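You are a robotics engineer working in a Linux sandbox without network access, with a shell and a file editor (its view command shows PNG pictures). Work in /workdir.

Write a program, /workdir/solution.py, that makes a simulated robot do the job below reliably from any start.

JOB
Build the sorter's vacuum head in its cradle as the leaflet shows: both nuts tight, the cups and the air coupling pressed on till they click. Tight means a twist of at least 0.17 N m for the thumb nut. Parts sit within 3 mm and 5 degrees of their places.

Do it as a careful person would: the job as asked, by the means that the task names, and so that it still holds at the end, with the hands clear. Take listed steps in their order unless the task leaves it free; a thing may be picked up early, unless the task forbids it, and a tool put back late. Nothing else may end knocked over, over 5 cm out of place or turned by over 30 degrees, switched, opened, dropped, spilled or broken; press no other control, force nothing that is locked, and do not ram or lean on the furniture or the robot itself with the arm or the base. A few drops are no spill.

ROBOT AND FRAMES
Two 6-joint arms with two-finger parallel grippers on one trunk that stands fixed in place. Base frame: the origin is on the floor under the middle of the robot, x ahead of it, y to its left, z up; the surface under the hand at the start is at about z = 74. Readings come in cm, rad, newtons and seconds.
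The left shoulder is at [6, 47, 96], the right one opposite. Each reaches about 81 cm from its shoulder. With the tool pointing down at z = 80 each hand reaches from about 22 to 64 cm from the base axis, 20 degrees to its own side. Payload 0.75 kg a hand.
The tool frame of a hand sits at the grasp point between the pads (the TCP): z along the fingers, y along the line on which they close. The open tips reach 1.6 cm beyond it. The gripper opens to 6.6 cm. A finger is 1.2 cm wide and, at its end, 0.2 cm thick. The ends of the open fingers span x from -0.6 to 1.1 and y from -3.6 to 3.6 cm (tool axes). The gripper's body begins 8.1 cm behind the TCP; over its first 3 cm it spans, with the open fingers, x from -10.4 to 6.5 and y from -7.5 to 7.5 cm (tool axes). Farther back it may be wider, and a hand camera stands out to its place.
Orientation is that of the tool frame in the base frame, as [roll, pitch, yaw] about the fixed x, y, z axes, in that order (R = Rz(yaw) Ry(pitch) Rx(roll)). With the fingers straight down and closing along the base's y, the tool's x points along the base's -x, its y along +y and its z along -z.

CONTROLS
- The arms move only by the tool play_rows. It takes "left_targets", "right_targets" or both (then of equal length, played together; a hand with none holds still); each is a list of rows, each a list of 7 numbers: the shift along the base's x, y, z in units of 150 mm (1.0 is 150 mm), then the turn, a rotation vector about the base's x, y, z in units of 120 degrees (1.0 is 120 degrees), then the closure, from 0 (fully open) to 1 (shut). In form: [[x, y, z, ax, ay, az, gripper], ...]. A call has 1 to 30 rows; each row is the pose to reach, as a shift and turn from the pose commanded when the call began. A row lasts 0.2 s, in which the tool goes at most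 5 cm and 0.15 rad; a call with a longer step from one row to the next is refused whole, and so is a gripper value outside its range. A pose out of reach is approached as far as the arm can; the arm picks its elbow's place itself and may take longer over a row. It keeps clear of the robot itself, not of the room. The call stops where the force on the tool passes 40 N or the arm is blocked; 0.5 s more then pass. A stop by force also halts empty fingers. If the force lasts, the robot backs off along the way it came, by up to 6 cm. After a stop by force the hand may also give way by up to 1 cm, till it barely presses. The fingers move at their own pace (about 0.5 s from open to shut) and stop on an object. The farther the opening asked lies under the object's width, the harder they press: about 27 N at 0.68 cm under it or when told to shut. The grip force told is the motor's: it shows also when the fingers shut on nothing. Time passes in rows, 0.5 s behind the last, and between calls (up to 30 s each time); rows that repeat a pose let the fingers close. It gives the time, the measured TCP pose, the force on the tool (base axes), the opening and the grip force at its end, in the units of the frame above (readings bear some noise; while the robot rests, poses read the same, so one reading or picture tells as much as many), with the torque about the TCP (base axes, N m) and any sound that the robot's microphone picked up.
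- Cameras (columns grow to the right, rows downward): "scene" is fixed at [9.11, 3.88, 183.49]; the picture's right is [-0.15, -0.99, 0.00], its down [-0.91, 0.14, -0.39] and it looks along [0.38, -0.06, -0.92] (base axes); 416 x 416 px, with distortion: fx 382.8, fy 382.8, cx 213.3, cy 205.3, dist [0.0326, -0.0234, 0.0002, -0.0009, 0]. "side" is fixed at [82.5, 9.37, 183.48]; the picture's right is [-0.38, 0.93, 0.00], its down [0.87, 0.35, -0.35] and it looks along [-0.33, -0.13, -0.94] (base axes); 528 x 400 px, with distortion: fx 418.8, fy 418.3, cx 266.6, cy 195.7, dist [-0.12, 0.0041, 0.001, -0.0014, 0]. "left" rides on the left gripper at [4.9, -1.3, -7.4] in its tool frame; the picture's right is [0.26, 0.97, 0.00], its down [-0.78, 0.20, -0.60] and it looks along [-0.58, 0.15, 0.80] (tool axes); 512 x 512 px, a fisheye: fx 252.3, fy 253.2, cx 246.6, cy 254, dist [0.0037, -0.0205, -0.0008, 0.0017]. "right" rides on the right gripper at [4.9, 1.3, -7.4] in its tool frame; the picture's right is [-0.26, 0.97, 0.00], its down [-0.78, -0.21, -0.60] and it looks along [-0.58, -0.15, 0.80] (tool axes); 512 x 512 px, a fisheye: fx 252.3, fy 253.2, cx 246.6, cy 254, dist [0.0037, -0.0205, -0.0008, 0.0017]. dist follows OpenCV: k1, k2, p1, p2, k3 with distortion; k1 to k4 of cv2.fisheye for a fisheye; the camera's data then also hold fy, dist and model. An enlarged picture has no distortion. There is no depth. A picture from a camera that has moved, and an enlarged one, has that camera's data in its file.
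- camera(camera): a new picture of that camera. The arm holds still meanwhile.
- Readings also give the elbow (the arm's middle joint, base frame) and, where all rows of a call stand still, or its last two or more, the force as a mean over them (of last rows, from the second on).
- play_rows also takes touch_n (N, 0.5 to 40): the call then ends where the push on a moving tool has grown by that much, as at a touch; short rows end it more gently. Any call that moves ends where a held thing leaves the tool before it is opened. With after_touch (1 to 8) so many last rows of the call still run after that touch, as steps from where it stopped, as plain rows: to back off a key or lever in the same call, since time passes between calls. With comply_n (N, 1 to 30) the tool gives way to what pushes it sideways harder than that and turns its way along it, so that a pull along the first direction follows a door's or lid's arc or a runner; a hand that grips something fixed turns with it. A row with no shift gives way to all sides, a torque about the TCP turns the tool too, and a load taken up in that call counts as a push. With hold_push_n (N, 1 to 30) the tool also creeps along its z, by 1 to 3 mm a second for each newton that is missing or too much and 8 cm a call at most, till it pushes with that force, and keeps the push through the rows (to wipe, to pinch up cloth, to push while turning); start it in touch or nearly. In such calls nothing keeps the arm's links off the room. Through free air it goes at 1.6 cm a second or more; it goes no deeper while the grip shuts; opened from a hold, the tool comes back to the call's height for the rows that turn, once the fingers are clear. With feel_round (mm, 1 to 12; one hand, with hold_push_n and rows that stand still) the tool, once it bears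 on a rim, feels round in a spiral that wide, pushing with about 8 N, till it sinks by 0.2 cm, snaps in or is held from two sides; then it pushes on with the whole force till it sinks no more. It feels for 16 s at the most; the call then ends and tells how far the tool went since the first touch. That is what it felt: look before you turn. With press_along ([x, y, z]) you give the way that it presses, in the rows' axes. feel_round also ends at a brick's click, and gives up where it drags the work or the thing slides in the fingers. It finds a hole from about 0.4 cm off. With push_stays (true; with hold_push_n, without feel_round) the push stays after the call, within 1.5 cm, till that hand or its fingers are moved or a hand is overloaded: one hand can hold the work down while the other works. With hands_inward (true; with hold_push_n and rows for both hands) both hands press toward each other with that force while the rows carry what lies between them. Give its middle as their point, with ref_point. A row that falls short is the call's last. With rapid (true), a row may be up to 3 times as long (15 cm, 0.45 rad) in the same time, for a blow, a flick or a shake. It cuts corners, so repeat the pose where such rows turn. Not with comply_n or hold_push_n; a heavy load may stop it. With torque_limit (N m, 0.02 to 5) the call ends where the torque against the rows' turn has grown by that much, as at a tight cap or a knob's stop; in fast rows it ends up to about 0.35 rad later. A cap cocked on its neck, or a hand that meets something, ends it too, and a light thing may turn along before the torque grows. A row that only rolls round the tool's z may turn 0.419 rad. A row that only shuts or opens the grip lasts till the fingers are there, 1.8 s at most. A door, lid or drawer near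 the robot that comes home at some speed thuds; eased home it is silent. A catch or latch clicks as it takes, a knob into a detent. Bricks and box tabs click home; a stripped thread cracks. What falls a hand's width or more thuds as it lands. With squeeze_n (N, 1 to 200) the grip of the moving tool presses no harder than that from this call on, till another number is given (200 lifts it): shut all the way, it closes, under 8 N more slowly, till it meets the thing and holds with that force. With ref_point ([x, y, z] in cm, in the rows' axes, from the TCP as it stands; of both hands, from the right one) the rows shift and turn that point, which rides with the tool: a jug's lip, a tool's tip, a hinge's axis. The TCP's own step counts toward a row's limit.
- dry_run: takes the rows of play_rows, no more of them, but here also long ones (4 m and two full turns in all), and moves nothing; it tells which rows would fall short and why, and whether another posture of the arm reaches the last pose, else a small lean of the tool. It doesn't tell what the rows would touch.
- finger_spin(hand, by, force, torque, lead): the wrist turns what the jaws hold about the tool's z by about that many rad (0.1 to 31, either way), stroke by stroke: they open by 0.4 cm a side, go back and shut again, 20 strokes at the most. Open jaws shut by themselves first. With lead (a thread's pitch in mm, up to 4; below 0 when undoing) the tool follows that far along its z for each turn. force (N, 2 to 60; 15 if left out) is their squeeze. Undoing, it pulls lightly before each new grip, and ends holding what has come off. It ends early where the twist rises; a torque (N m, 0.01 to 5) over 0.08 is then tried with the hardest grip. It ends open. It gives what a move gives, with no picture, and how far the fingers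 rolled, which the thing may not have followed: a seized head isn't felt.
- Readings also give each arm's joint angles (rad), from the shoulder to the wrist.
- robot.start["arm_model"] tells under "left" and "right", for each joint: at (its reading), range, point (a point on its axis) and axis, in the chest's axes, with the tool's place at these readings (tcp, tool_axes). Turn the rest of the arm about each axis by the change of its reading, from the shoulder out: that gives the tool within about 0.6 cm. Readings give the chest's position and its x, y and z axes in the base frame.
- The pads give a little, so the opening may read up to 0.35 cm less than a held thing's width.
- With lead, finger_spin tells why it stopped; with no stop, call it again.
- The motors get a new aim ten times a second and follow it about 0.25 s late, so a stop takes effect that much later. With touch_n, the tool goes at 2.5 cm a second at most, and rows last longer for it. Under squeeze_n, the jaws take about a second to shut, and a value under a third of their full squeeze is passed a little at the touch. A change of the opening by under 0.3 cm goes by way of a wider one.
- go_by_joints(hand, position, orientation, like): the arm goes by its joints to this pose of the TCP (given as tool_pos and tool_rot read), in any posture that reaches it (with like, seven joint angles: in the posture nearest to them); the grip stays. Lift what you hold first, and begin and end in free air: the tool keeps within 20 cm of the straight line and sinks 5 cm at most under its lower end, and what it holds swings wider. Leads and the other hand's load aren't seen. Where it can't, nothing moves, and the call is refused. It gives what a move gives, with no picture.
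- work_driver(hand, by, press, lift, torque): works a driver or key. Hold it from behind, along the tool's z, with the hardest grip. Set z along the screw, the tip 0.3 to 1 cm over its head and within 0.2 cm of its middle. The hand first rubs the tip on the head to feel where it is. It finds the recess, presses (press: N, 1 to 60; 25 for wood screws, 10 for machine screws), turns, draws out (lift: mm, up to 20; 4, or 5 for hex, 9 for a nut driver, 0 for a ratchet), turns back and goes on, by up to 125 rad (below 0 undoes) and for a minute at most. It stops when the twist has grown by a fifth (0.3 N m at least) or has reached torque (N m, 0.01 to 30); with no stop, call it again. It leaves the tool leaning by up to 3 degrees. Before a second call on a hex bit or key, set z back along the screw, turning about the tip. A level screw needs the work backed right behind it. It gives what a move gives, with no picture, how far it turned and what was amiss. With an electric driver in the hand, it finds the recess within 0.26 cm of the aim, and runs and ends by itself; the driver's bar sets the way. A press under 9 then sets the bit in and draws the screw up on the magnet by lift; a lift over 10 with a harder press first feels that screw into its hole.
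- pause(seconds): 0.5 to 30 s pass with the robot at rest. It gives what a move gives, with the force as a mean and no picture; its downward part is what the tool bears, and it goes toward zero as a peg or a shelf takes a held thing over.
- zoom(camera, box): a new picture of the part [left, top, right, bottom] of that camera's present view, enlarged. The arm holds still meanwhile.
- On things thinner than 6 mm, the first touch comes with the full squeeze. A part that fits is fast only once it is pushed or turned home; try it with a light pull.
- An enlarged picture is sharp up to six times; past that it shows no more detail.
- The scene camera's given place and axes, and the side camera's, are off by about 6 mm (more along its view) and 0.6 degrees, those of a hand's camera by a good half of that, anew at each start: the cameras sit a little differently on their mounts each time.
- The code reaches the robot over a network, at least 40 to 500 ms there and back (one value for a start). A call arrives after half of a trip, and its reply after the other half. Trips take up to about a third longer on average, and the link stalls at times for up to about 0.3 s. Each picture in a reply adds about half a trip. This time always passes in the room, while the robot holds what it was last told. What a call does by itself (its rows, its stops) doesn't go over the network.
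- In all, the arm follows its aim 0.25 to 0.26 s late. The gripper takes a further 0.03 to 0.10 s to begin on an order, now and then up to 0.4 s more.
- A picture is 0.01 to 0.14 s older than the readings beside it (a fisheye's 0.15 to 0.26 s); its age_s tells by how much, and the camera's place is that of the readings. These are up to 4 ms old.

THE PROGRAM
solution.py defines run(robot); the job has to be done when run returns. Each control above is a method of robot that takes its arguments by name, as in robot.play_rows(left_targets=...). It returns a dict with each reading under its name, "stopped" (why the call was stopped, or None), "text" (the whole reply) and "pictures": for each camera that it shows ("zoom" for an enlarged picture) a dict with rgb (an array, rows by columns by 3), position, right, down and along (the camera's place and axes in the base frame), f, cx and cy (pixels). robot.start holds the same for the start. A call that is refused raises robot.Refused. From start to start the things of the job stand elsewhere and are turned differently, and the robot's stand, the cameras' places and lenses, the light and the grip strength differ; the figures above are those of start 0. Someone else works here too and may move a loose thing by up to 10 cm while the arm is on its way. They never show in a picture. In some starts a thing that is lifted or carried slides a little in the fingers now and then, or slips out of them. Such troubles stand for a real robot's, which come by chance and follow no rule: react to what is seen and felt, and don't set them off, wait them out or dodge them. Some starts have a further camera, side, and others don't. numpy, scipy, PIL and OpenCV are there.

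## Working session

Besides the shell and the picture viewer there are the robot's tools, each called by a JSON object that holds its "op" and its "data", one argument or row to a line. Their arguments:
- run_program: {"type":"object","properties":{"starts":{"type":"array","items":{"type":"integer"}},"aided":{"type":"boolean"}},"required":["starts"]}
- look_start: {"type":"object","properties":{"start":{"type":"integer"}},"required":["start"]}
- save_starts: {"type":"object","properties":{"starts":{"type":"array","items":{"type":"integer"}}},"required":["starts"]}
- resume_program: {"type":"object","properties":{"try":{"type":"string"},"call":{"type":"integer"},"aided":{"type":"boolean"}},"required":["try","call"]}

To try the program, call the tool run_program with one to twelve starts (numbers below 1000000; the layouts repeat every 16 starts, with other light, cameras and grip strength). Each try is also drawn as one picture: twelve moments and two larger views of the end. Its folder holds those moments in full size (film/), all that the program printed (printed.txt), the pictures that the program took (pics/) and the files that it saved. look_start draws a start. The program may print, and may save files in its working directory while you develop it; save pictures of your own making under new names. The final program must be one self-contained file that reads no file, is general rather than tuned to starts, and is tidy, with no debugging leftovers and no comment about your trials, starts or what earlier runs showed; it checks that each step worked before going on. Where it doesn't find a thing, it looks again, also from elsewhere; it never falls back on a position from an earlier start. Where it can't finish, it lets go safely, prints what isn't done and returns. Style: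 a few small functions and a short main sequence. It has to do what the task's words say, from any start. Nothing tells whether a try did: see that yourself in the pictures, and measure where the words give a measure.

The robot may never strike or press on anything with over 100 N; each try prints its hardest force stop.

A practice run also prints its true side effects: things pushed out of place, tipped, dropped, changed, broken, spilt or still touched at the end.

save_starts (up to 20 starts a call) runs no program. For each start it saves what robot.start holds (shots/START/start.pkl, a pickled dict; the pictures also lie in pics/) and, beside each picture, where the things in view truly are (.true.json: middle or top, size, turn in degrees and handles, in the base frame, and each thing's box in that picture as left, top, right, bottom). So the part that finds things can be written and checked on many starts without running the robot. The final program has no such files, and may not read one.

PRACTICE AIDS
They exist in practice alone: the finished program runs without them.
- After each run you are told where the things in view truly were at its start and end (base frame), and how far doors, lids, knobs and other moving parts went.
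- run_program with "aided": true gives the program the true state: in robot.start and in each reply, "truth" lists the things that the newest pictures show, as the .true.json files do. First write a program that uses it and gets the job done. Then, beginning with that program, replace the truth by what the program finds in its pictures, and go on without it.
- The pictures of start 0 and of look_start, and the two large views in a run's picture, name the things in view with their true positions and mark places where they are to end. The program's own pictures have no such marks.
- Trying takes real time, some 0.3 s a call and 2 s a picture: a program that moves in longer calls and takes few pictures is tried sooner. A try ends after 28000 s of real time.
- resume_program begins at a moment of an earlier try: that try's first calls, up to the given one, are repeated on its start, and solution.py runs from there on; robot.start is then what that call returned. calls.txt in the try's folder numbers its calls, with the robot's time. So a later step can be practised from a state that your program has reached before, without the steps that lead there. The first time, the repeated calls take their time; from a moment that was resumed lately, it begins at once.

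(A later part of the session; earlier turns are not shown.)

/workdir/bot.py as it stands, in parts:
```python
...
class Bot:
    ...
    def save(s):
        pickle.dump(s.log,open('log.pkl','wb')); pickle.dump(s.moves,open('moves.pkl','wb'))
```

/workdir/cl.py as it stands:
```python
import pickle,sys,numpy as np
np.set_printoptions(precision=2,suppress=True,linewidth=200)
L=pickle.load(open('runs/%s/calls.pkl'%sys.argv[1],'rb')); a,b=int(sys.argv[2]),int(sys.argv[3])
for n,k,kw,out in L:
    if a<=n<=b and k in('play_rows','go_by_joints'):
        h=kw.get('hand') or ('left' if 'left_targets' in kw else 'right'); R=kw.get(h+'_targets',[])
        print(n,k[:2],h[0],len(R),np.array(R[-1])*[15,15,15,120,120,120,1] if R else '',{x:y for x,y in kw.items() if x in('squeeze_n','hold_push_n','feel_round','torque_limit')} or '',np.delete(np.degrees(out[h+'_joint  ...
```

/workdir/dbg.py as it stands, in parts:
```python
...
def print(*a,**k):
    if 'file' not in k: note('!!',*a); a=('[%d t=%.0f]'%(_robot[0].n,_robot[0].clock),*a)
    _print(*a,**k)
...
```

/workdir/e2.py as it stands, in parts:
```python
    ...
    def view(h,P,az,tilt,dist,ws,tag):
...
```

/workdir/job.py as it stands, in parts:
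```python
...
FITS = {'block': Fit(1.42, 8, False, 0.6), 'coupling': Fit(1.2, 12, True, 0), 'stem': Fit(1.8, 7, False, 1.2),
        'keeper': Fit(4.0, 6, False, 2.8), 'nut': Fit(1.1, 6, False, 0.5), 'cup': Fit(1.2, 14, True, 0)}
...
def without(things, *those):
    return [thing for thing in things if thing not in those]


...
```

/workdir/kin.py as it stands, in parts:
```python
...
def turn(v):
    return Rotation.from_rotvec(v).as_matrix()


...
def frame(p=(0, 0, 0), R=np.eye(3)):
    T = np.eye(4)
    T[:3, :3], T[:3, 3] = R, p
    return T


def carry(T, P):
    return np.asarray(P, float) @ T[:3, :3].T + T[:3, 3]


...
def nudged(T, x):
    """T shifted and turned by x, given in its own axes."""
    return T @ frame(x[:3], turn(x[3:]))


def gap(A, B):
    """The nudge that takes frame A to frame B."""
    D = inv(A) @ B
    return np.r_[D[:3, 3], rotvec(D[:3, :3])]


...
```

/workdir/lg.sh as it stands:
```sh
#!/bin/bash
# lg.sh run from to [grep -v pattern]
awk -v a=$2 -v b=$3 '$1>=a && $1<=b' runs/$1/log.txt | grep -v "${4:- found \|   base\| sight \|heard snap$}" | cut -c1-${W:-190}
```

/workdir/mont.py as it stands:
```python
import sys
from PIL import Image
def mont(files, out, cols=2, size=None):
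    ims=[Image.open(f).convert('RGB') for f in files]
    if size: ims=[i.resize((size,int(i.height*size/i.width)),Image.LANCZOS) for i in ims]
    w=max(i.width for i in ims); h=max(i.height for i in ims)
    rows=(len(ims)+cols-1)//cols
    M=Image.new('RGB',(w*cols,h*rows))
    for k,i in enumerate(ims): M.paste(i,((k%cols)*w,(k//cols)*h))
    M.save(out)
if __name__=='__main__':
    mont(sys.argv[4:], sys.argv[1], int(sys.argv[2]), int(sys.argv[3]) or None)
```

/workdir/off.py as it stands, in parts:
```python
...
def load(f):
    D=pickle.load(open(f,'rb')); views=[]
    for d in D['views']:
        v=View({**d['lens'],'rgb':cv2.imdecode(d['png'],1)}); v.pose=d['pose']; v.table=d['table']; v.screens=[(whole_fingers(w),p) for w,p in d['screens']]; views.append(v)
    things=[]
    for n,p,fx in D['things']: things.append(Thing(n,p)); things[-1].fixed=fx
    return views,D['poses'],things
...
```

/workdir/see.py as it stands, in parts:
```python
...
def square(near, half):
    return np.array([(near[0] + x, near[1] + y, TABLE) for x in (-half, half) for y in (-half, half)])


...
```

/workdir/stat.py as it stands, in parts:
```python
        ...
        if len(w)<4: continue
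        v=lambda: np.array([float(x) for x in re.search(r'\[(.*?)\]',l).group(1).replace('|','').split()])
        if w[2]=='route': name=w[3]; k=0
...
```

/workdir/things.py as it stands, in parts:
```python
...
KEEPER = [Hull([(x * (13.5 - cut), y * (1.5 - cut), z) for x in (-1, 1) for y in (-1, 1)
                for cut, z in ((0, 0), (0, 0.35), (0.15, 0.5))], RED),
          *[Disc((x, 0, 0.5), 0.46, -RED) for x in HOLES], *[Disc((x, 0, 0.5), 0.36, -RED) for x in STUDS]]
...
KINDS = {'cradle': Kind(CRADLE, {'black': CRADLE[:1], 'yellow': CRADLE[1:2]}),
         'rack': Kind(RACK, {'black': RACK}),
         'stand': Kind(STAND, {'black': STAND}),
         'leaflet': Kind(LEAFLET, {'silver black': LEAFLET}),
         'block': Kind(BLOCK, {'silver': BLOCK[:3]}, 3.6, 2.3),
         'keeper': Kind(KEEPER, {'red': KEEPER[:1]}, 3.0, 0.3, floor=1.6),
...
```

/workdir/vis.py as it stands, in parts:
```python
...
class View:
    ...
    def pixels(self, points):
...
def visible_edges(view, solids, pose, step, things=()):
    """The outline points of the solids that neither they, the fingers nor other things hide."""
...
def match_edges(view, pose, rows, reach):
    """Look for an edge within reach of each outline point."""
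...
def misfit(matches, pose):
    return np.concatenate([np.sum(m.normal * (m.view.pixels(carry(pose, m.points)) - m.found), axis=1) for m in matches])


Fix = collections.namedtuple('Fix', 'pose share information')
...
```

```bash
cd /workdir && X=" sight \|   base\|found keeper\|heard snap$"; W=200 ./lg.sh 030_start1 48 110 "$X\|found [cns]"; echo;  W=200 ./lg.sh 030_start2 484 604 "$X\|stroke"; echo; W=200 ./lg.sh 030_start3 70 175 "$X\|found [n]\|found cup"
```

```text
  48  105 inspect block [0.22 -0.42 -0.02 | -0.0 0.0 0.9] 0.94^ spot 0.00
  52  112 down l [0.03 -0.02 0.06 | 0.1 -0.3 0.1] F [-7  5  3] w 4.99 
  53  114 shut l [0.08 -0.07 0.04 | 0.1 -0.3 0.1] F [-6  6  3] w 3.56 
  55  118 !! the left arm did not get there: stopped in row 5 (left hand): the held thing left the tool; the commanded pose is now the measured one
  63  140 seated block 0.38 [-0.02 -0.03 0.32 | -0.0 -0.0 0.0]
  83  154 found block [37.   12.75 74.  ] 0.91 up 1.0 yaw -156
  83  154 route block [37.   12.75 74.  ] left tilt 40 [-33.  54.  71. -33.  82. -44.] -> [56.83  0.49 75.32] [ -33.   68.   39.  -39.   53. -103.] True 4.5
  85  175 inspect block [0.15 -0.34 -0.02 | -0.0 -0.0 1.0] 0.93^ spot 0.00
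  89  182 down l [0.13 0.01 0.04 | -0.2 -0.3 0.1] F [-4  2  3] w 4.99 
  90  183 shut l [0.14 -0.00 0.03 | -0.2 -0.3 0.1] F [-3  3  6] w 3.56 
  95  195 line_up 0.93 [0.03 0.12 -0.06 | -0.2 -0.1 0.2]
  97  200 near l [-0.11 0.15 0.06 | 0.4 0.1 0.0] F [-16  -3  -2] w 3.56 
  99  204 pressed l [0.17 0.09 0.05 | 0.1 -0.6 -0.0] F [-4 -1 -4] w 3.56 
 105  210 seated block 0.95 [0.01 -0.06 -0.02 | 0.1 -0.2 -0.1]
 105  210 == done block real 239
 105  210 route coupling [ 31.5 -28.2  74. ] right tilt 45 [31. 45. 91.  8. 89.  8.] -> [61.17  0.5  76.6 ] [  44.   64.   44.  -21.   29. -152.] True 3.0
 109  225 inspect coupling [0.25 -0.45 -0.03 | -0.2 0.0 0.0] 0.83^ 0.79^ -0.05L 0.02L spot 0.64

 490  879 seated nut 0.66 [0.04 -0.04 0.09 | -0.5 0.0 -0.0]
 490  879 == done nut real 1449
 490  879 route cup [37.7 -9.2 74. ] left tilt 25 [-61.  57.  56.   0.  41.  -1.] -> [56.63  6.77 80.58] [-38.  52.  55.  -1.  49.   2.] True 2.0
 494  891 inspect cup [0.06 0.26 -0.05 | -0.0 0.1 0.0] 0.97^ 0.95^ 0.05L 0.11L -0.00U spot 0.93
 498  896 down l [0.11 0.37 -0.36 | 0.8 0.2 0.2] F [-5  8  3] w 4.29 
 499  898 shut l [0.14 0.33 -0.41 | 0.7 0.1 -0.1] F [-6  8  2] w 2.42 
 504  908 line_up 0.71 [-0.12 -0.06 0.00 | 1.7 1.1 -0.0]
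 506  912 near l [-0.22 0.09 -0.05 | 0.2 0.1 0.1] F [-11  -1   1] w 2.42 
 508  916 pressed l [0.38 0.01 -0.21 | 0.2 -1.5 0.4] F [9 0 2] w 2.39 went: [0.25, -0.31, -0.11] / heard: snap / stopped in row 3 (left): SANK
 514  920 seated cup 0.89 [-0.01 0.06 -0.03 | -0.7 -0.0 -0.0]
 514  920 == done cup real 1501
 514  920 route cup [ 42.1 -18.1  74. ] right tilt 40 [ 48.  63.  51. -21. 101. 150.] -> [56.65  2.17 80.57] [45. 58. 49. -6. 34.  9.] True 2.5
 519  936 !! the cup is not where it was
 524  953 seated cup 0.04 [0.03 0.09 1.67 | -0.2 0.1 -0.0]
 544  965 found cup [ 38.6 -26.5  74. ] 0.94 up 1.0 yaw 0
 544  965 found cup [ 44.5 -44.4  74. ] 0.94 up 1.0 yaw 0
 544  965 found cup [ 38.3  -15.65  74.9 ] 0.76 up 0.2 yaw 150
 544  965 route cup [ 38.3  -15.65  74.9 ] right tilt 38 [ 64.  41.  99. -49.  54. -52.] -> [56.65  2.17 80.57] [45. 58. 49. -6. 34.  9.] True 2.4
 547  976 inspect cup [-0.14 -0.07 -0.05 | -0.2 0.1 -1.3] 0.64L 0.16^ 0.61L 0.53L -0.02U spot 0.78
 551  981 down r [0.02 0.01 0.01 | -0.0 0.1 0.3] F [-3 -5  4] w 4.29 
 552  982 shut r [0.05 0.15 0.02 | 0.2 -0.0 0.2] F [-2 -3  2] w 2.73 
 558  996 line_up 0.52 [0.02 0.17 -0.32 | 0.4 -1.5 -0.1]
 560 1000 near r [-0.19 -0.29 0.06 | -0.1 0.3 0.1] F [-16   0   1] w 2.73 
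 562 1005 pressed r [0.49 -0.08 -0.09 | 0.5 -1.4 0.5] F [-6  0 -2] w 2.73 went: [0.31, 0.28, -0.11] / heard: snap / stopped in row 3 (right): SANK
 568 1009 seated cup 0.69 [-0.03 0.03 0.01 | 0.6 0.3 0.0]
 568 1009 == done cup real 1608
 568 1009 route cup [ 44.5 -44.4  74. ] right tilt 30 [ 15.  40.  95. -22.  69. 147.] -> [56.67 -2.43 80.57] [42. 56. 49. -1. 46.  2.] True 2.3
 572 1024 inspect cup [-0.00 -0.29 -0.02 | -0.0 0.1 0.0] 0.48^ 0.45^ 0.20L 0.21L 0.00U spot 0.93
 572 1024 !! the cup is not where it was
 578 1043 seated cup 0.02 [0.02 -0.03 -0.03 | 0.0 0.0 -0.0]
 598 1055 found cup [ 38.6 -26.5  74. ] 0.94 up 1.0 yaw 0
 598 1055 found cup [ 44.5 -44.4  74. ] 0.93 up 1.0 yaw 0
 598 1055 route cup [ 44.5 -44.4  74. ] right tilt 30 [ 15.  40.  95. -22.  69. 147.] -> [56.67 -2.43 80.57] [42. 56. 49. -1. 46.  2.] True 2.3
 600 1063 inspect cup [0.07 -0.25 -0.02 | -0.0 0.1 0.0] 0.50^ 0.46^ 0.19L 0.20L -0.01U spot 0.92
 600 1063 !! the cup is not where it was

  73  126 inspect coupling [-0.63 0.69 -0.00 | 0.0 0.1 -0.0] 0.50^ 0.39^ 0.09L 0.22L spot 0.65
  73  126 !! the coupling is not where it was
  79  147 seated coupling 0.13 [0.03 -0.00 1.44 | 0.8 0.5 0.0]
  99  159 found coupling [ 64.  -50.8  74. ] 0.72 up 1.0 yaw 0
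  99  159 found stem [ 62.9 -36.5  74.4] 0.69 up 1.0 yaw 0
  99  159 found stem [ 63.1 -32.1  74.4] 0.63 up 1.0 yaw 0
  99  159 found stem [ 63.5 -23.7  74.4] 0.64 up 1.0 yaw 0
  99  159 found stem [ 63.6 -28.3  74.4] 0.66 up 1.0 yaw 0
  99  159 route coupling [ 64.  -50.8  74. ] right tilt 45 [ 11.  62.  53. -48.  73. 109.] -> [61.32 -0.12 76.62] [40. 63. 46. -1. 26.  1.] True 3.0
 102  174 inspect coupling [-0.48 0.84 -0.05 | -0.0 0.0 0.0] 0.49^ 0.83^ 0.18L 0.19L spot 0.71
 106  179 down r [0.02 0.05 0.15 | -0.0 -0.1 -0.2] F [-8 -1  2] w 3.19 
 107  180 shut r [0.04 0.05 0.05 | -0.0 -0.2 -0.2] F [-7 -2  3] w 1.65 
 113  194 line_up 0.85 [0.24 0.01 -0.07 | -0.1 -0.1 0.0]
 115  197 near r [-0.03 -0.00 0.03 | -0.3 -0.1 -0.1] F [-16  -2   2] w 1.65 
 117  201 pressed r [0.28 -0.03 -0.07 | -0.2 -0.3 -0.4] F [-7  1  0] w 1.65 went: [0.13, 0.1, -0.08] / heard: snap / stopped in row 3 (right): SANK
 123  205 seated coupling 0.87 [-0.01 -0.01 -0.09 | -0.4 0.2 -0.0]
 123  205 == done coupling real 261
 123  205 route stem [ 62.9 -36.5  74.4] right tilt 50 [  -5.   64.   49.   51.   79. -111.] -> [56.94  6.8  75.95] [ 46.  65.  43.   9.  22. -11.] True 3.1
 126  218 inspect stem [0.09 -0.19 0.01 | 0.0 -0.1 -0.0] 0.84^ 0.75^ 0.00L -0.00L spot 0.28
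 130  223 down r [0.07 -0.14 0.02 | -0.1 -0.2 -0.0] F [-9  0  2] w 2.15 
 131  224 shut r [0.07 -0.14 -0.03 | -0.2 -0.3 -0.1] F [-4  0  3] w 0.67 
 136  236 line_up 0.75 [-0.00 -0.01 0.04 | -0.5 -0.1 0.0]
 138  239 near r [-0.25 -0.03 -0.12 | -0.1 0.5 0.1] F [-14   0   2] w 0.67 
 140  242 pressed r [0.17 -0.06 0.06 | 0.1 -0.7 -0.1] F [-6  0  0] w 0.67 
 146  246 seated stem 0.87 [-0.00 0.04 0.03 | 0.2 -0.4 -0.0]
 146  246 == done stem real 310
 146  246 route stem [ 63.5 -23.7  74.4] right tilt 40 [ 30.  49.  75. -49.  33.  77.] -> [56.93  2.2  75.95] [45. 61. 48. -6. 32.  9.] True 2.5
 149  258 inspect stem [4.87 -0.90 0.30 | -122.9 15.5 116.7] 0.67^ 0.61^ 0.68L 0.35L spot 0.68
 149  258 !! no way to take the stem to its place
 155  279 seated stem 0.10 [0.26 -0.17 0.65 | -0.1 0.5 0.0]
 175  291 found stem [ 63.5 -23.7  74.4] 0.64 up 1.0 yaw 0
 175  291 found stem [ 63.2 -32.2  74.4] 0.64 up 1.0 yaw 0
 175  291 found stem [ 63.6 -28.3  74.4] 0.67 up 1.0 yaw 0
 175  291 route stem [ 63.5 -23.7  74.4] right tilt 40 [ 30.  49.  75. -49.  33.  77.] -> [56.93  2.2  75.95] [45. 61. 48. -6. 32.  9.] True 2.5
```

```bash
cd /workdir && grep -h "inspect keeper" runs/030*/log.txt | cut -c1-100; python mont.py /tmp/m.png 4 450 runs/030_start5/o0196_inspect.jpg runs/030_start5/o0101_inspect.jpg runs/030_start2/o0572_inspect.jpg runs/030_start3/o0073_inspect.jpg runs/030_start3/o0149_inspect.jpg $(grep -H "inspect keeper" runs/030*/log.txt | grep " 0.5[0-9]^" | awk '{split($1,a,"/"); printf "runs/%s/o%04d_inspect.jpg ", a[2], $2}') $(grep -H "inspect cup" runs/030_start3/log.txt | grep " 0.4[0-9][\^L] " | head -1| awk '{split($1,a,"/"); printf "runs/%s/o%04d_inspect.jpg ", a[2], $2}'); python cl.py 030_start2 514 520
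```

```text
 202  394 inspect keeper [-0.35 -0.10 0.01 | 0.0 0.0 -0.1] 0.93^ spot 0.00
 229  486 inspect keeper [-0.43 0.57 0.01 | 0.0 0.0 -0.1] 0.93^ spot 0.00
 191  336 inspect keeper [0.47 0.46 0.03 | -0.0 0.0 0.9] 0.91^ spot 0.00
 258  438 inspect keeper [0.91 -0.28 0.01 | 0.1 0.0 0.2] 0.55^ spot 0.00
 192  360 inspect keeper [-0.51 -0.08 0.02 | 0.1 -0.0 -0.2] 0.95^ spot 0.00
 280  466 inspect keeper [-0.27 0.50 0.01 | 0.1 -0.0 1.5] 0.51^ spot 0.00
 238  461 inspect keeper [0.22 0.32 0.02 | 0.1 0.0 -0.6] 0.97^ spot 0.00
 209  410 inspect keeper [-0.55 0.19 -0.01 | 0.0 -0.0 -0.3] 0.87^ spot 0.00
515 pl l 25 [-29.42  44.94  17.23   6.36  21.59  50.35   0.  ]  [-10.4 -30.  114.4  -0.5  87.8   4.8] [28.3, 51.3, 108.1] [ 3. -0.  2.] 6.6 
516 pl l 3 [-6.03  0.71 -1.23 -0.44  2.59  6.46  0.  ]  [-16.6 -39.9 122.5  -0.8  92.4   5.2] [22.08, 52.07, 106.83] [ 2. -0.  2.] 6.6 
517 pl r 25 [  -3.    -11.18   -9.88  -19.45   -5.32 -134.03    0.  ]  [ 45.8  55.2  53.3 -15.1 101.  132.9] [42.3, -16.97, 81.98] [-7. -8.  1.] 6.58 
518 pl r 3 [ -0.34  -0.97  -0.23  -6.55  -5.4  -10.96   0.  ]  [ 46.   57.1  51.8 -16.9 105.  145.9] [41.94, -17.9, 81.75] [-8. -8.  2.] 6.58 
520 pl r 23 [-19.72 -33.67  24.97  32.82  10.78  82.81   0.  ]  [-19.8 -40.  121.6   4.   92.8  -3.3] [22.37, -51.41, 107.33] [ 3. -0.  4.] 6.58 
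```

View /tmp/m.png

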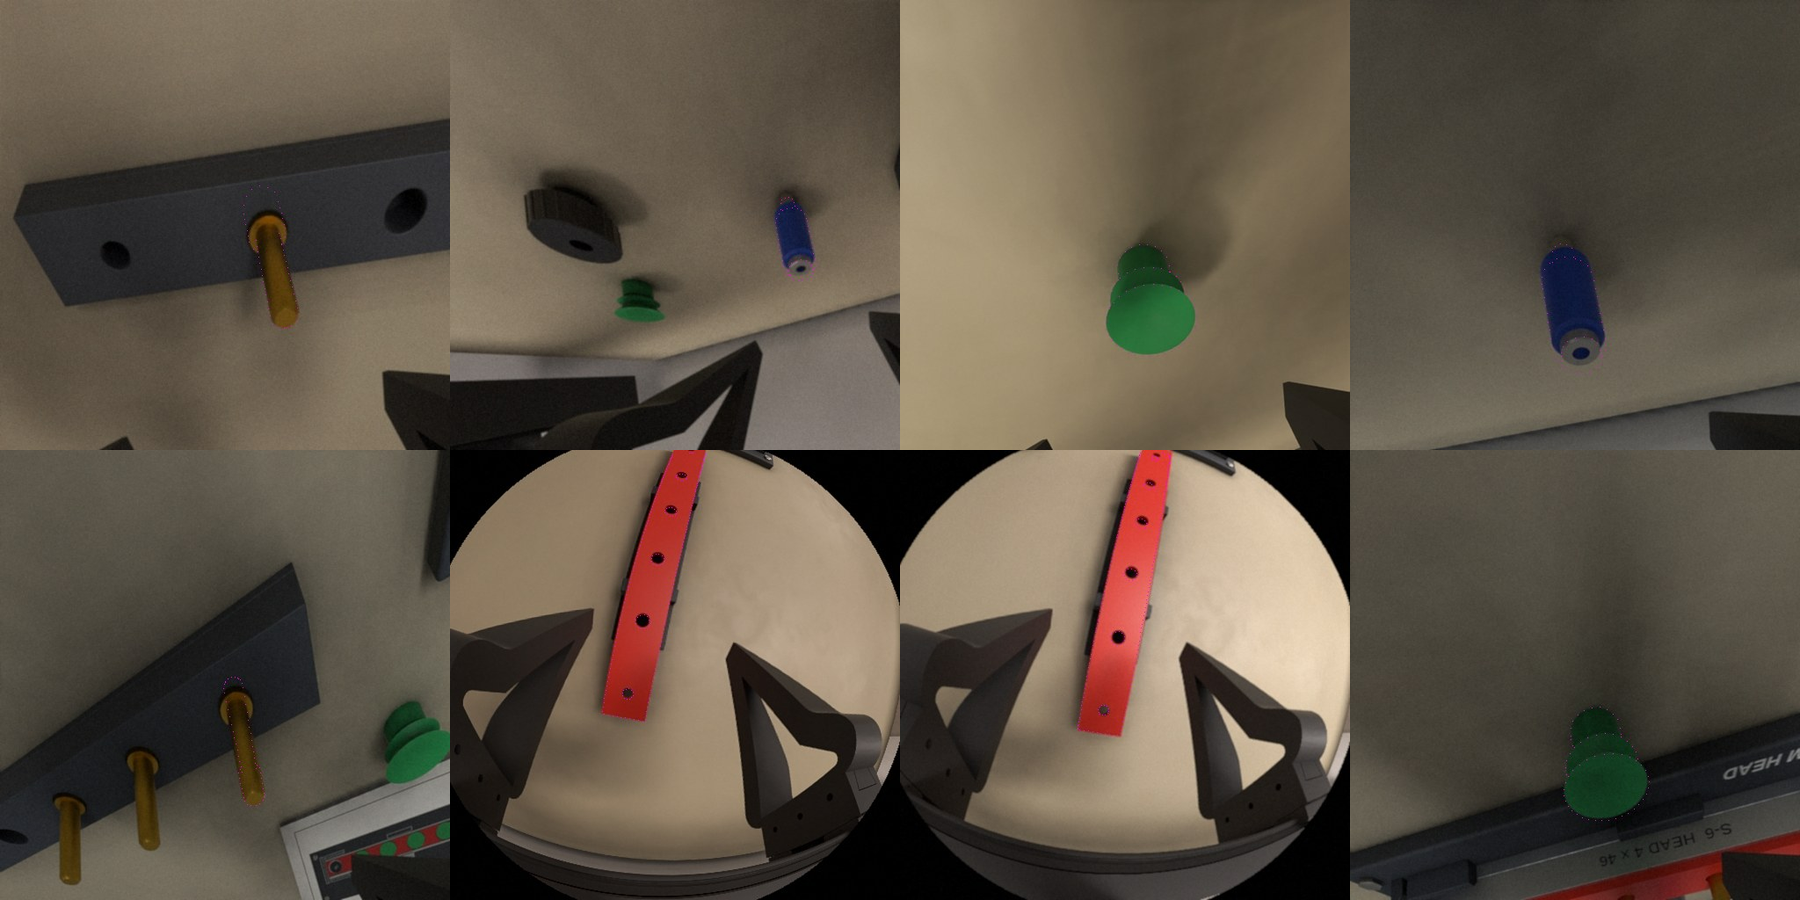

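```bash
cd /workdir && ls runs/030_start2/pics | grep png | awk -F_ '$1>=486 && $1<=545' | tr '\n' ' '; ls runs/030_start2/film; sed -n 515,522p runs/030_start2/calls.txt | cut -c1-200
```

```text
537_zoom.png 538_zoom.png 543_zoom.png 00_0s.png
01_38s.png
02_84s.png
03_131s.png
04_194s.png
05_285s.png
06_444s.png
07_609s.png
08_794s.png
09_935s.png
10_1055s.png
11_1197s.png
515 928.2 s play_rows
516 929.4 s play_rows
517 935.3 s play_rows
518 936.5 s play_rows
519 936.6 s zoom
520 942.2 s play_rows
521 947.4 s play_rows
522 952.7 s play_rows
```

```bash
cd /workdir && ls runs/030_start2/pics | tail -5; ls runs/030_start2/pics | wc -l; python - <<'EOF'
from PIL import Image
ims=[Image.open(f'/workdir/runs/030_start2/film/{n}.png').convert('RGB') for n in ('08_794s','09_935s','10_1055s')]
print(ims[0].size)
W=Image.new('RGB',(1800,600))
for k,i in enumerate(ims): W.paste(i.crop((130,130,330,330)).resize((600,600),Image.LANCZOS),(600*k,0))
W.save('/tmp/m.png')
EOF
```

```text
716_zoom.png
725_zoom.json
725_zoom.png
726_zoom.json
726_zoom.png
338
(640, 400)
```

View /tmp/m.png

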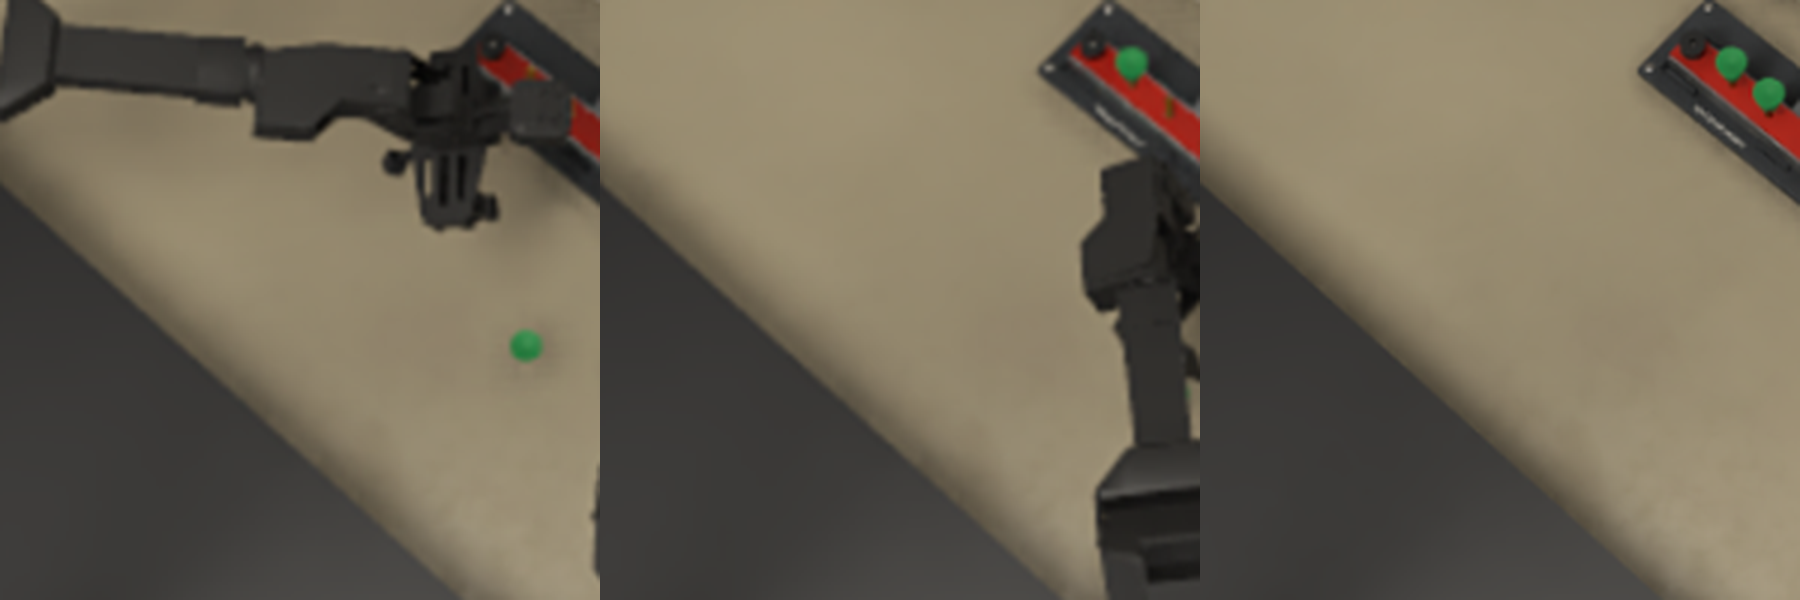

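```bash
cd /workdir && cat > pic.py <<'EOF'
import sys,glob,os
def pic(run,n):
    calls=[int(l.split()[0]) for l in open(f'/workdir/runs/{run}/calls.txt') if l.split()[-1] in('zoom','camera')]
    files=[f for f in sorted(glob.glob(f'/workdir/runs/{run}/pics/*.png'),key=lambda f:int(os.path.basename(f).split('_')[0])) if not os.path.basename(f).startswith('000')]
    assert len(calls)==len(files),(len(calls),len(files))
    return files[calls.index(n)]
if __name__=='__main__': print(*[pic(sys.argv[1],int(n)) for n in sys.argv[2:]])
EOF
python pic.py 030_start2 519; ls runs/030_start2/pics | head -20 | tr '\n' ' '; head -12 runs/030_start2/calls.txt
```

```text
/workdir/runs/030_start2/pics/569_zoom.png
000_left.json 000_left.png 000_right.json 000_right.png 000_scene.json 000_scene.png 000_side.json 000_side.png 006_zoom.json 006_zoom.png 007_zoom.json 007_zoom.png 008_scene.json 008_scene.png 009_side.json 009_side.png 012_left.json 012_left.png 014_left.json 014_left.png 1 0.8 s go_by_joints
2 1.6 s go_by_joints
3 6.7 s play_rows
4 10.0 s play_rows
5 10.1 s zoom
6 10.2 s zoom
7 10.4 s camera
8 11.0 s camera
9 17.1 s play_rows
10 17.1 s camera
11 20.2 s play_rows
12 20.3 s camera
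```

```bash
cd /workdir && python mont.py /tmp/m.png 3 500 $(python pic.py 030_start2 519) runs/030_start2/film/09_935s.png $(python pic.py 030_start0 225)
```

```text
(no output)
```

View /tmp/m.png

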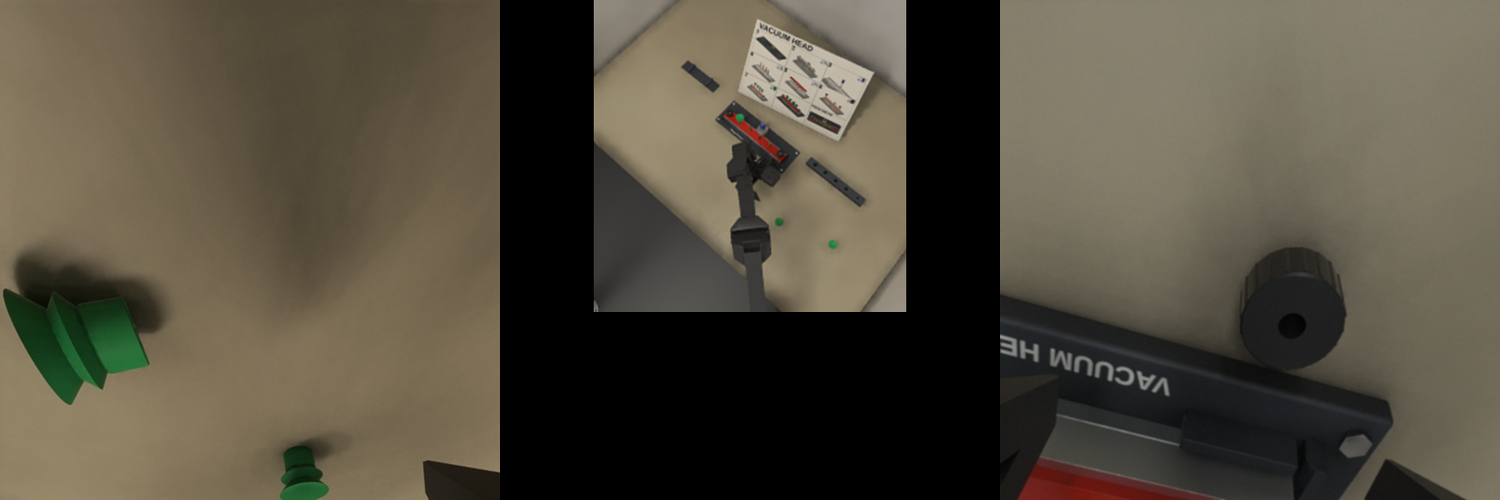

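```bash
cd /workdir && cat >> off.py <<'EOF'
def marks(view,solids,pose,things=(),size=600,pad=25):
    rows=visible_edges(view,solids,pose,0.06 if view.focal[0]>400 else 0.3,things)
    if len(rows)<6: return cv2.resize(view.lens['rgb'],(size,size))
    m=match_edges(view,pose,rows,0.06); e=misfit([m],pose); uv=view.pixels(carry(pose,rows[:,:3]))
    c=(uv.min(0)+uv.max(0))/2; h=np.ptp(uv,axis=0).max()/2+pad; k=size/2/h
    im=cv2.warpAffine(view.lens['rgb'],np.array([[k,0,size/2-k*c[0]],[0,k,size/2-k*c[1]]]),(size,size),flags=cv2.INTER_CUBIC)
    im=np.clip(255*(im/255.)**0.7,0,255).astype(np.uint8)
    for p,err,con,w in zip((uv-c)*k+size/2,e,m.contrast,m.width):
        cv2.circle(im,(int(p[0]),int(p[1])),1,(255,255,255) if abs(err)<max(.6*w,1) and con>5.4 else (255,0,0) if con<=5.4 else (0,80,255),-1)
    return im
def sheet(ims,cols,f='/tmp/m.png'):
    ims=list(ims)
    while len(ims)%cols: ims.append(ims[0]*0)
    Image.fromarray(np.vstack([np.hstack(ims[i:i+cols]) for i in range(0,len(ims),cols)])).save(f)
def cases(tag,name,runs='030'):
    for f in sorted(glob.glob(f'/workdir/runs/{runs}*/log.txt')):
        cur=None
        for l in open(f):
            w=l.split()
            if len(w)<4: continue
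            if w[2]=='route': cur=w[3]
            if w[2]==tag and (cur if tag=='line_up' else w[3])==name:
                import re
                sh=max(float(x) for x in re.findall(r'(-?\d\.\d\d)[LU^]',l)) if tag=='inspect' else float(w[3 if tag=='line_up' else 4])
                yield sh,f[:-7]+'o%04d_%s.pkl'%(int(w[0]),'inspect' if tag=='inspect' else 'measure')
EOF
cat > k6.py <<'EOF'
exec(open('off.py').read())
ims=[]
for name in ('cup','stem','coupling'):
    for sh,f in sorted(cases('inspect',name))[:2]:
        v,p,t=load(f); t=[x for x in t if not (x.name==name and norm(x.at-p[0][:3,3])<3)]; ims.append(marks(v[0],KINDS[name].solids,p[0],t,450)); print(sh,f)
for sh,f in sorted(cases('inspect','keeper'))[:2]:
    v,p,t=load(f); ims.append(marks(v[0],KEEPER,p[0],[],450)); print(sh,f)
for name in ('cup','stem'):
    for sh,f in sorted(cases('line_up',name))[:2]:
        v,p,t=load(f); print(sh,f)
        for x in v: ims.append(marks(x,KINDS[name].solids,p[0],[],450))
sheet(ims,4)
EOF
OMP_NUM_THREADS=1 python k6.py
```

```text
0.41 /workdir/runs/030_start3/o0711_inspect.pkl
0.48 /workdir/runs/030_start2/o0572_inspect.pkl
0.45 /workdir/runs/030_start5/o0225_inspect.pkl
0.5 /workdir/runs/030_start5/o0196_inspect.pkl
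0.5 /workdir/runs/030_start3/o0073_inspect.pkl
0.52 /workdir/runs/030_start5/o0101_inspect.pkl
0.51 /workdir/runs/030_start5/o0280_inspect.pkl
0.55 /workdir/runs/030_start3/o0258_inspect.pkl
0.34 /workdir/runs/030_start1/o0657_measure.pkl
0.51 /workdir/runs/030_start1/o0701_measure.pkl
0.51 /workdir/runs/030_start5/o0183_measure.pkl
0.52 /workdir/runs/030_start2/o0152_measure.pkl
```

View /tmp/m.png

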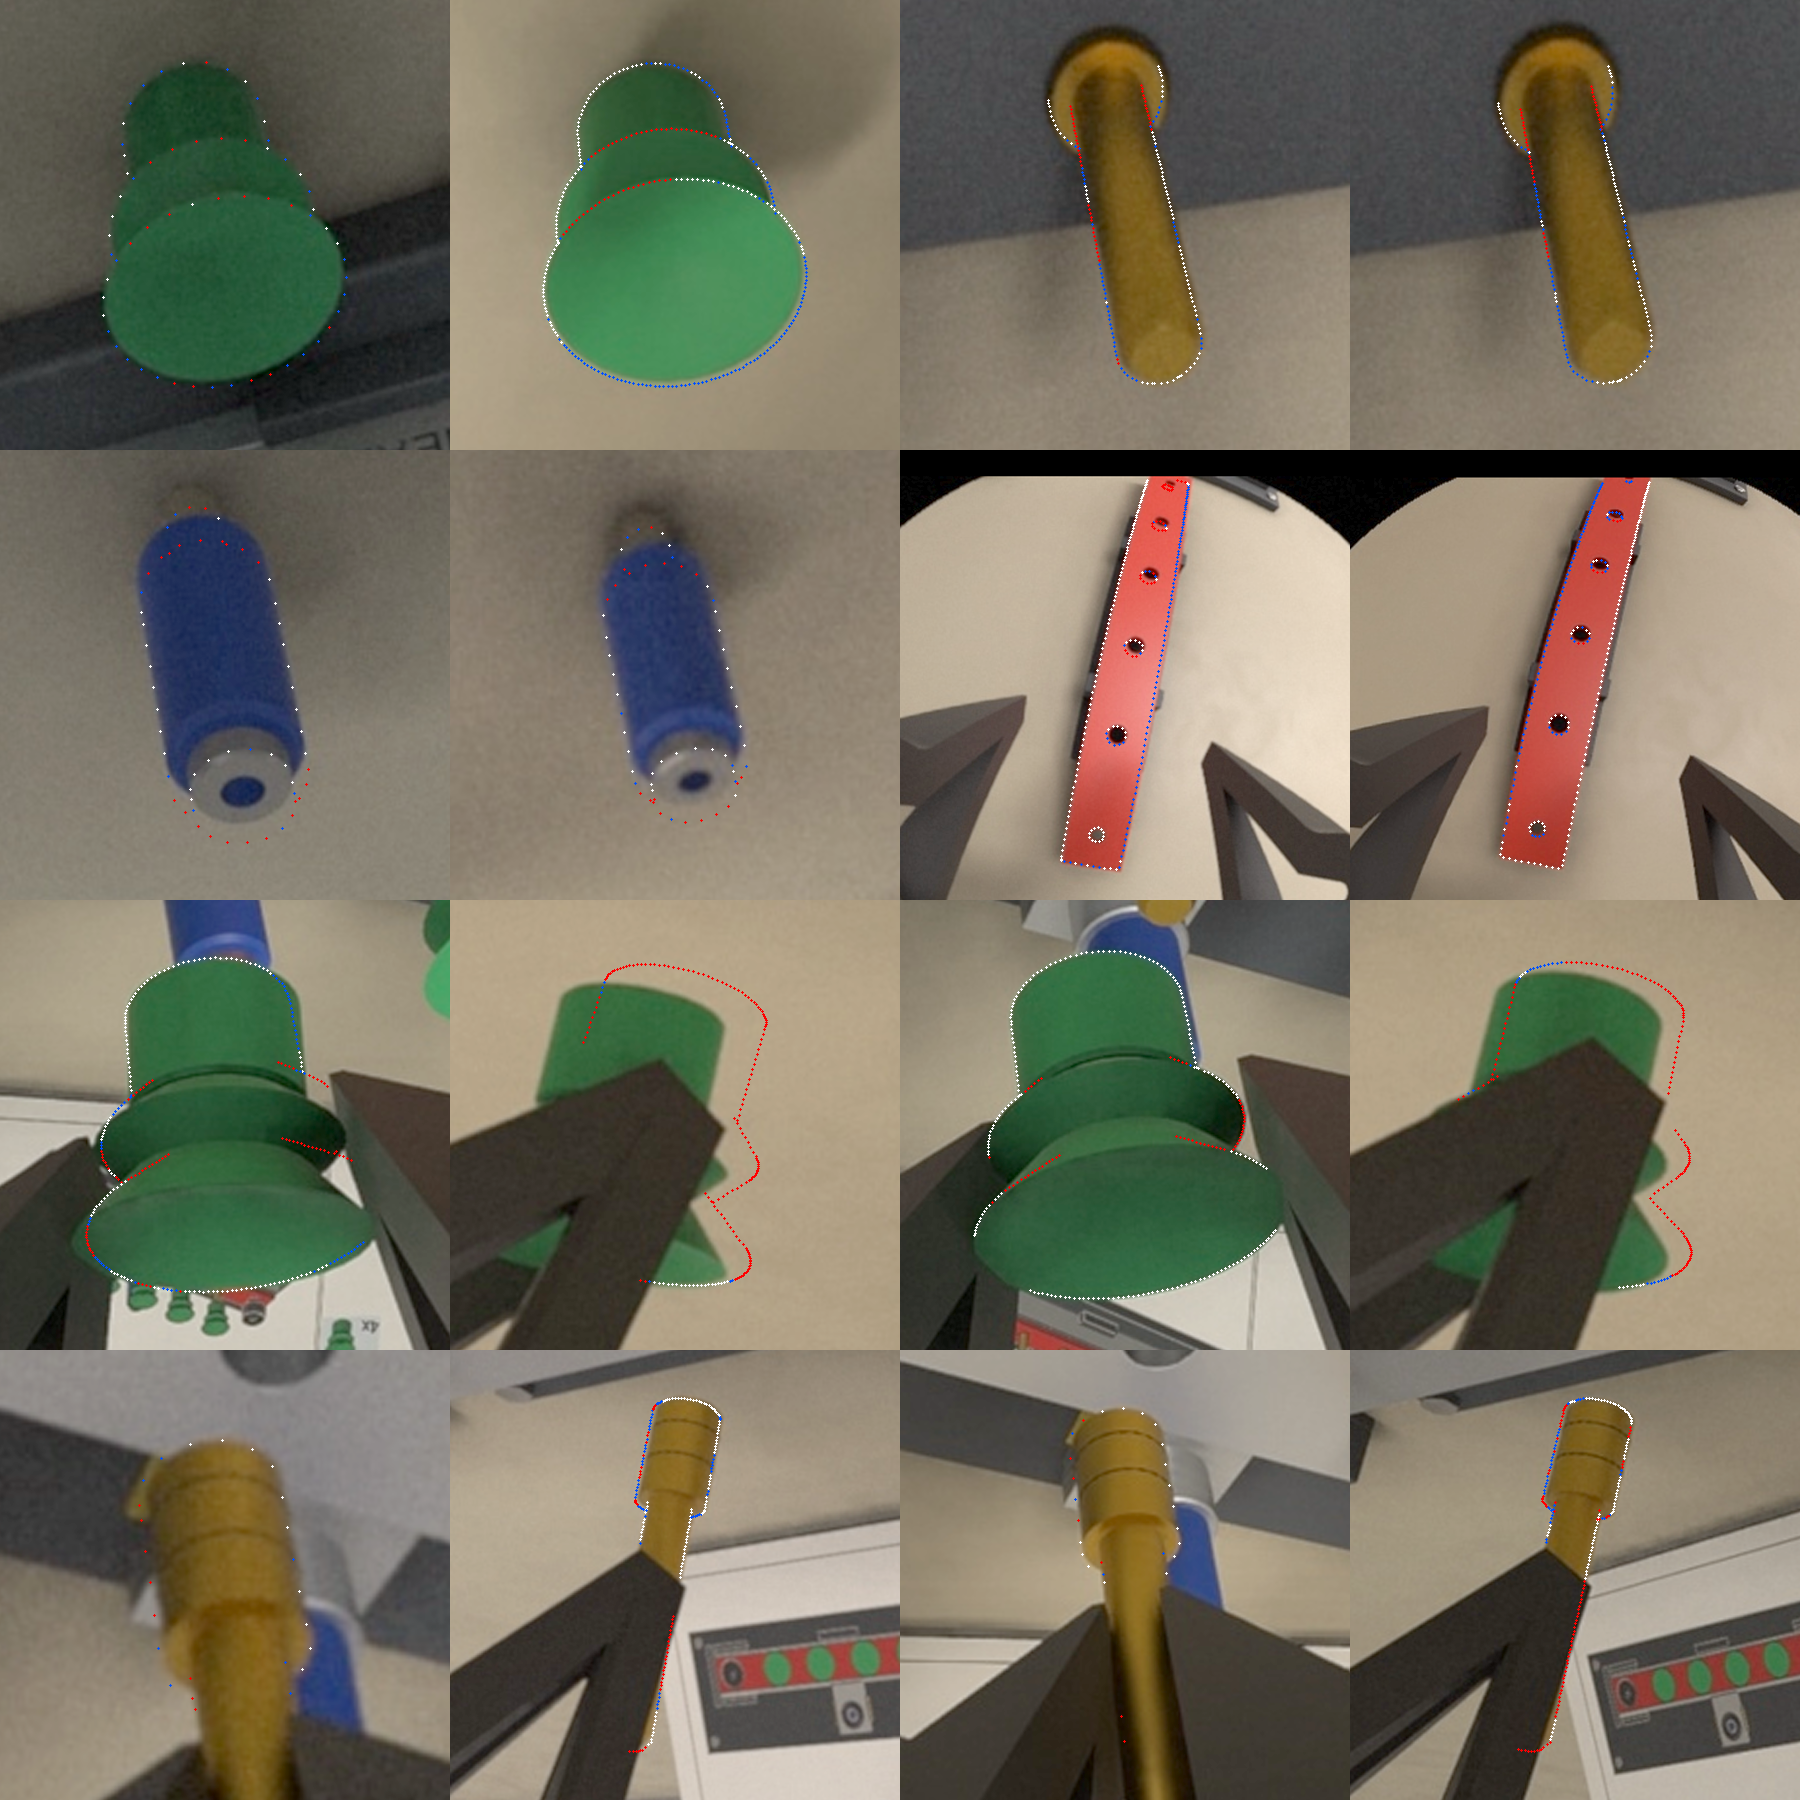

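```bash
cd /workdir && cat > bench.py <<'EOF'
exec(open('/workdir/off.py').read())
import re,time
def gather(runs=('030',)):
    out=[]
    for f in sorted(sum((glob.glob(f'/workdir/runs/{r}*/log.txt') for r in runs),[])):
        cur=None
        for l in open(f):
            w=l.split()
            if len(w)<4: continue
            if w[2]=='route': cur=w[3]
            if w[2] in('line_up','inspect'):
                v=np.array([float(x) for x in re.search(r'\[(.*?)\]',l).group(1).replace('|','').split()]); v[3:]=np.radians(v[3:])
                out.append((w[2],cur,f[:-7]+'o%04d_%s.pkl'%(int(w[0]),'inspect' if w[2]=='inspect' else 'measure'),v))
    return out
def case(c):
    tag,name,f,v=c; views,poses,things=load(f); P=poses[0]
    if tag=='line_up':
        guess=P@inv(frame(v[:3],turn(v[3:]))); others=[t for t in things if t.fixed and t.name in FITS] or things[:1]
        spread=[0.4, 0.15, 0.4, 0.03, 0.12, 0.005] if KINDS[name].slant is not None else [0.5, 0.15, 0.3, 0.03, 0.1, 0.015]
    else:
        me=min((t for t in things if t.name==name and not t.fixed),key=lambda t:norm(t.at-P[:3,3]+v[:3])); others=without(things,me); guess=me.pose
        if norm(v[:3])>1.0 or norm(v[3:])>0.2: guess=frame(-v[:3]/norm(v[:3])*0.6*[1,1,0])@P
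        up=guess[2,:3]**2; spread=[*(0.7 - 0.67 * up), *(0.004 + 0.1 * up)]
    return views,guess,np.array(spread),others,P
def report(label,cs,fn):
    R=collections.defaultdict(list); t0=time.time(); res=[]
    for c in cs:
        views,guess,spread,others,P=case(c); fix=fn(c[0],c[1],views,guess,spread,others); R[c[0][0]+c[1][:4]].append(fix.share); res.append(fix)
    print('%-14s'%label,' '.join('%s %.2f/%.2f'%(k,np.mean(a),np.min(a)) for k,a in sorted(R.items())),'%.0fs'%(time.time()-t0),flush=True)
    return res
EOF
cat > k7.py <<'EOF'
exec(open('bench.py').read())
cs=gather(); print(len(cs))
def loc2(views, solids, guess, spread, things=(), reach=0.6, step=0.1, sched=None, floor=0.06, power=2, n=None, balance=False):
    pose, prior = guess, np.diag(1 / np.square(spread))
    for reach in np.geomspace(reach, floor, n or 4 + int(3 * reach ** 0.5 + 0.5)):
        outlines = [(view, visible_edges(view, solids, pose, step, things)) for view in views]
        matches = [match_edges(view, pose, rows, reach) for view, rows in outlines if len(rows) > 5]
        if not matches: return Fix(guess, 0.0, prior)
        width = np.concatenate([m.width for m in matches])
        trust = np.clip((np.concatenate([m.contrast for m in matches]) - 3) / 12, 0, 1)
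        error = misfit(matches, pose)
        J = np.column_stack([(misfit(matches, nudged(pose, d)) - error) * 1e4 for d in np.eye(6) * 1e-4])
        x, off = np.zeros(6), gap(guess, pose)
        for tight in sched:
            scale = np.maximum(tight * width, 0.8)
            weight = trust / (1 + ((error + J @ x) / scale) ** 2) ** power / np.maximum((min(tight,0.3) if balance else tight) * width, 0.8) ** 2 * min(1, 60 / len(error))
            information = J.T @ (J * weight[:, None]) + prior
            x = -np.linalg.solve(information, J.T @ (weight * error) + prior @ off)
        pose = nudged(pose, x)
    return Fix(pose, np.mean((np.abs(error + J @ x) < np.maximum(0.6 * width, 1.0)) * (trust > 0.2)), information)
V={'base':dict(sched=(1,.6,.4,.3,.3)),'soft':dict(sched=(1.5,1,.7,.6),balance=True),'p1':dict(sched=(1,.6,.4,.3),power=1,balance=True),'bal':dict(sched=(1,.6,.4,.3,.3),balance=True),
   'p1soft':dict(sched=(1,.6,.5),power=1,balance=True),'n11':dict(sched=(1,.6,.4,.3,.3),n=11)}
for k in sys.argv[1:]:
    report(k,cs,lambda tag,name,views,guess,spread,others: loc2(views,KINDS[name].solids,guess,spread,others,0.8,**V[k]))
EOF
export OMP_NUM_THREADS=1; python k7.py base soft p1 > /tmp/a.txt & python k7.py bal p1soft n11 > /tmp/b.txt; wait; cat /tmp/a.txt /tmp/b.txt
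```

```text
248
base           ibloc 0.87/0.76 icoup 0.71/0.46 icup 0.71/0.29 ikeep 0.78/0.45 inut 0.87/0.53 istem 0.63/0.02 lbloc 0.85/0.77 lcoup 0.82/0.71 lcup 0.60/0.33 lkeep 0.75/0.55 lnut 0.70/0.53 lstem 0.59/0.46 23s
soft           ibloc 0.88/0.76 icoup 0.76/0.45 icup 0.78/0.32 ikeep 0.82/0.51 inut 0.91/0.56 istem 0.65/0.31 lbloc 0.85/0.78 lcoup 0.82/0.71 lcup 0.63/0.50 lkeep 0.82/0.70 lnut 0.71/0.52 lstem 0.60/0.47 24s
p1             ibloc 0.88/0.77 icoup 0.75/0.46 icup 0.78/0.39 ikeep 0.84/0.55 inut 0.91/0.56 istem 0.65/0.28 lbloc 0.85/0.78 lcoup 0.82/0.73 lcup 0.63/0.45 lkeep 0.83/0.72 lnut 0.72/0.50 lstem 0.60/0.46 28s
248
bal            ibloc 0.87/0.76 icoup 0.71/0.46 icup 0.72/0.27 ikeep 0.78/0.45 inut 0.87/0.52 istem 0.65/0.28 lbloc 0.85/0.78 lcoup 0.82/0.72 lcup 0.60/0.32 lkeep 0.81/0.68 lnut 0.70/0.54 lstem 0.60/0.45 23s
p1soft         ibloc 0.88/0.77 icoup 0.76/0.46 icup 0.79/0.38 ikeep 0.84/0.55 inut 0.92/0.56 istem 0.66/0.42 lbloc 0.85/0.78 lcoup 0.82/0.71 lcup 0.63/0.45 lkeep 0.83/0.74 lnut 0.72/0.51 lstem 0.60/0.47 23s
n11            ibloc 0.87/0.76 icoup 0.73/0.47 icup 0.71/0.29 ikeep 0.78/0.45 inut 0.87/0.54 istem 0.66/0.42 lbloc 0.85/0.77 lcoup 0.82/0.73 lcup 0.60/0.33 lkeep 0.77/0.55 lnut 0.70/0.53 lstem 0.60/0.46 37s
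```

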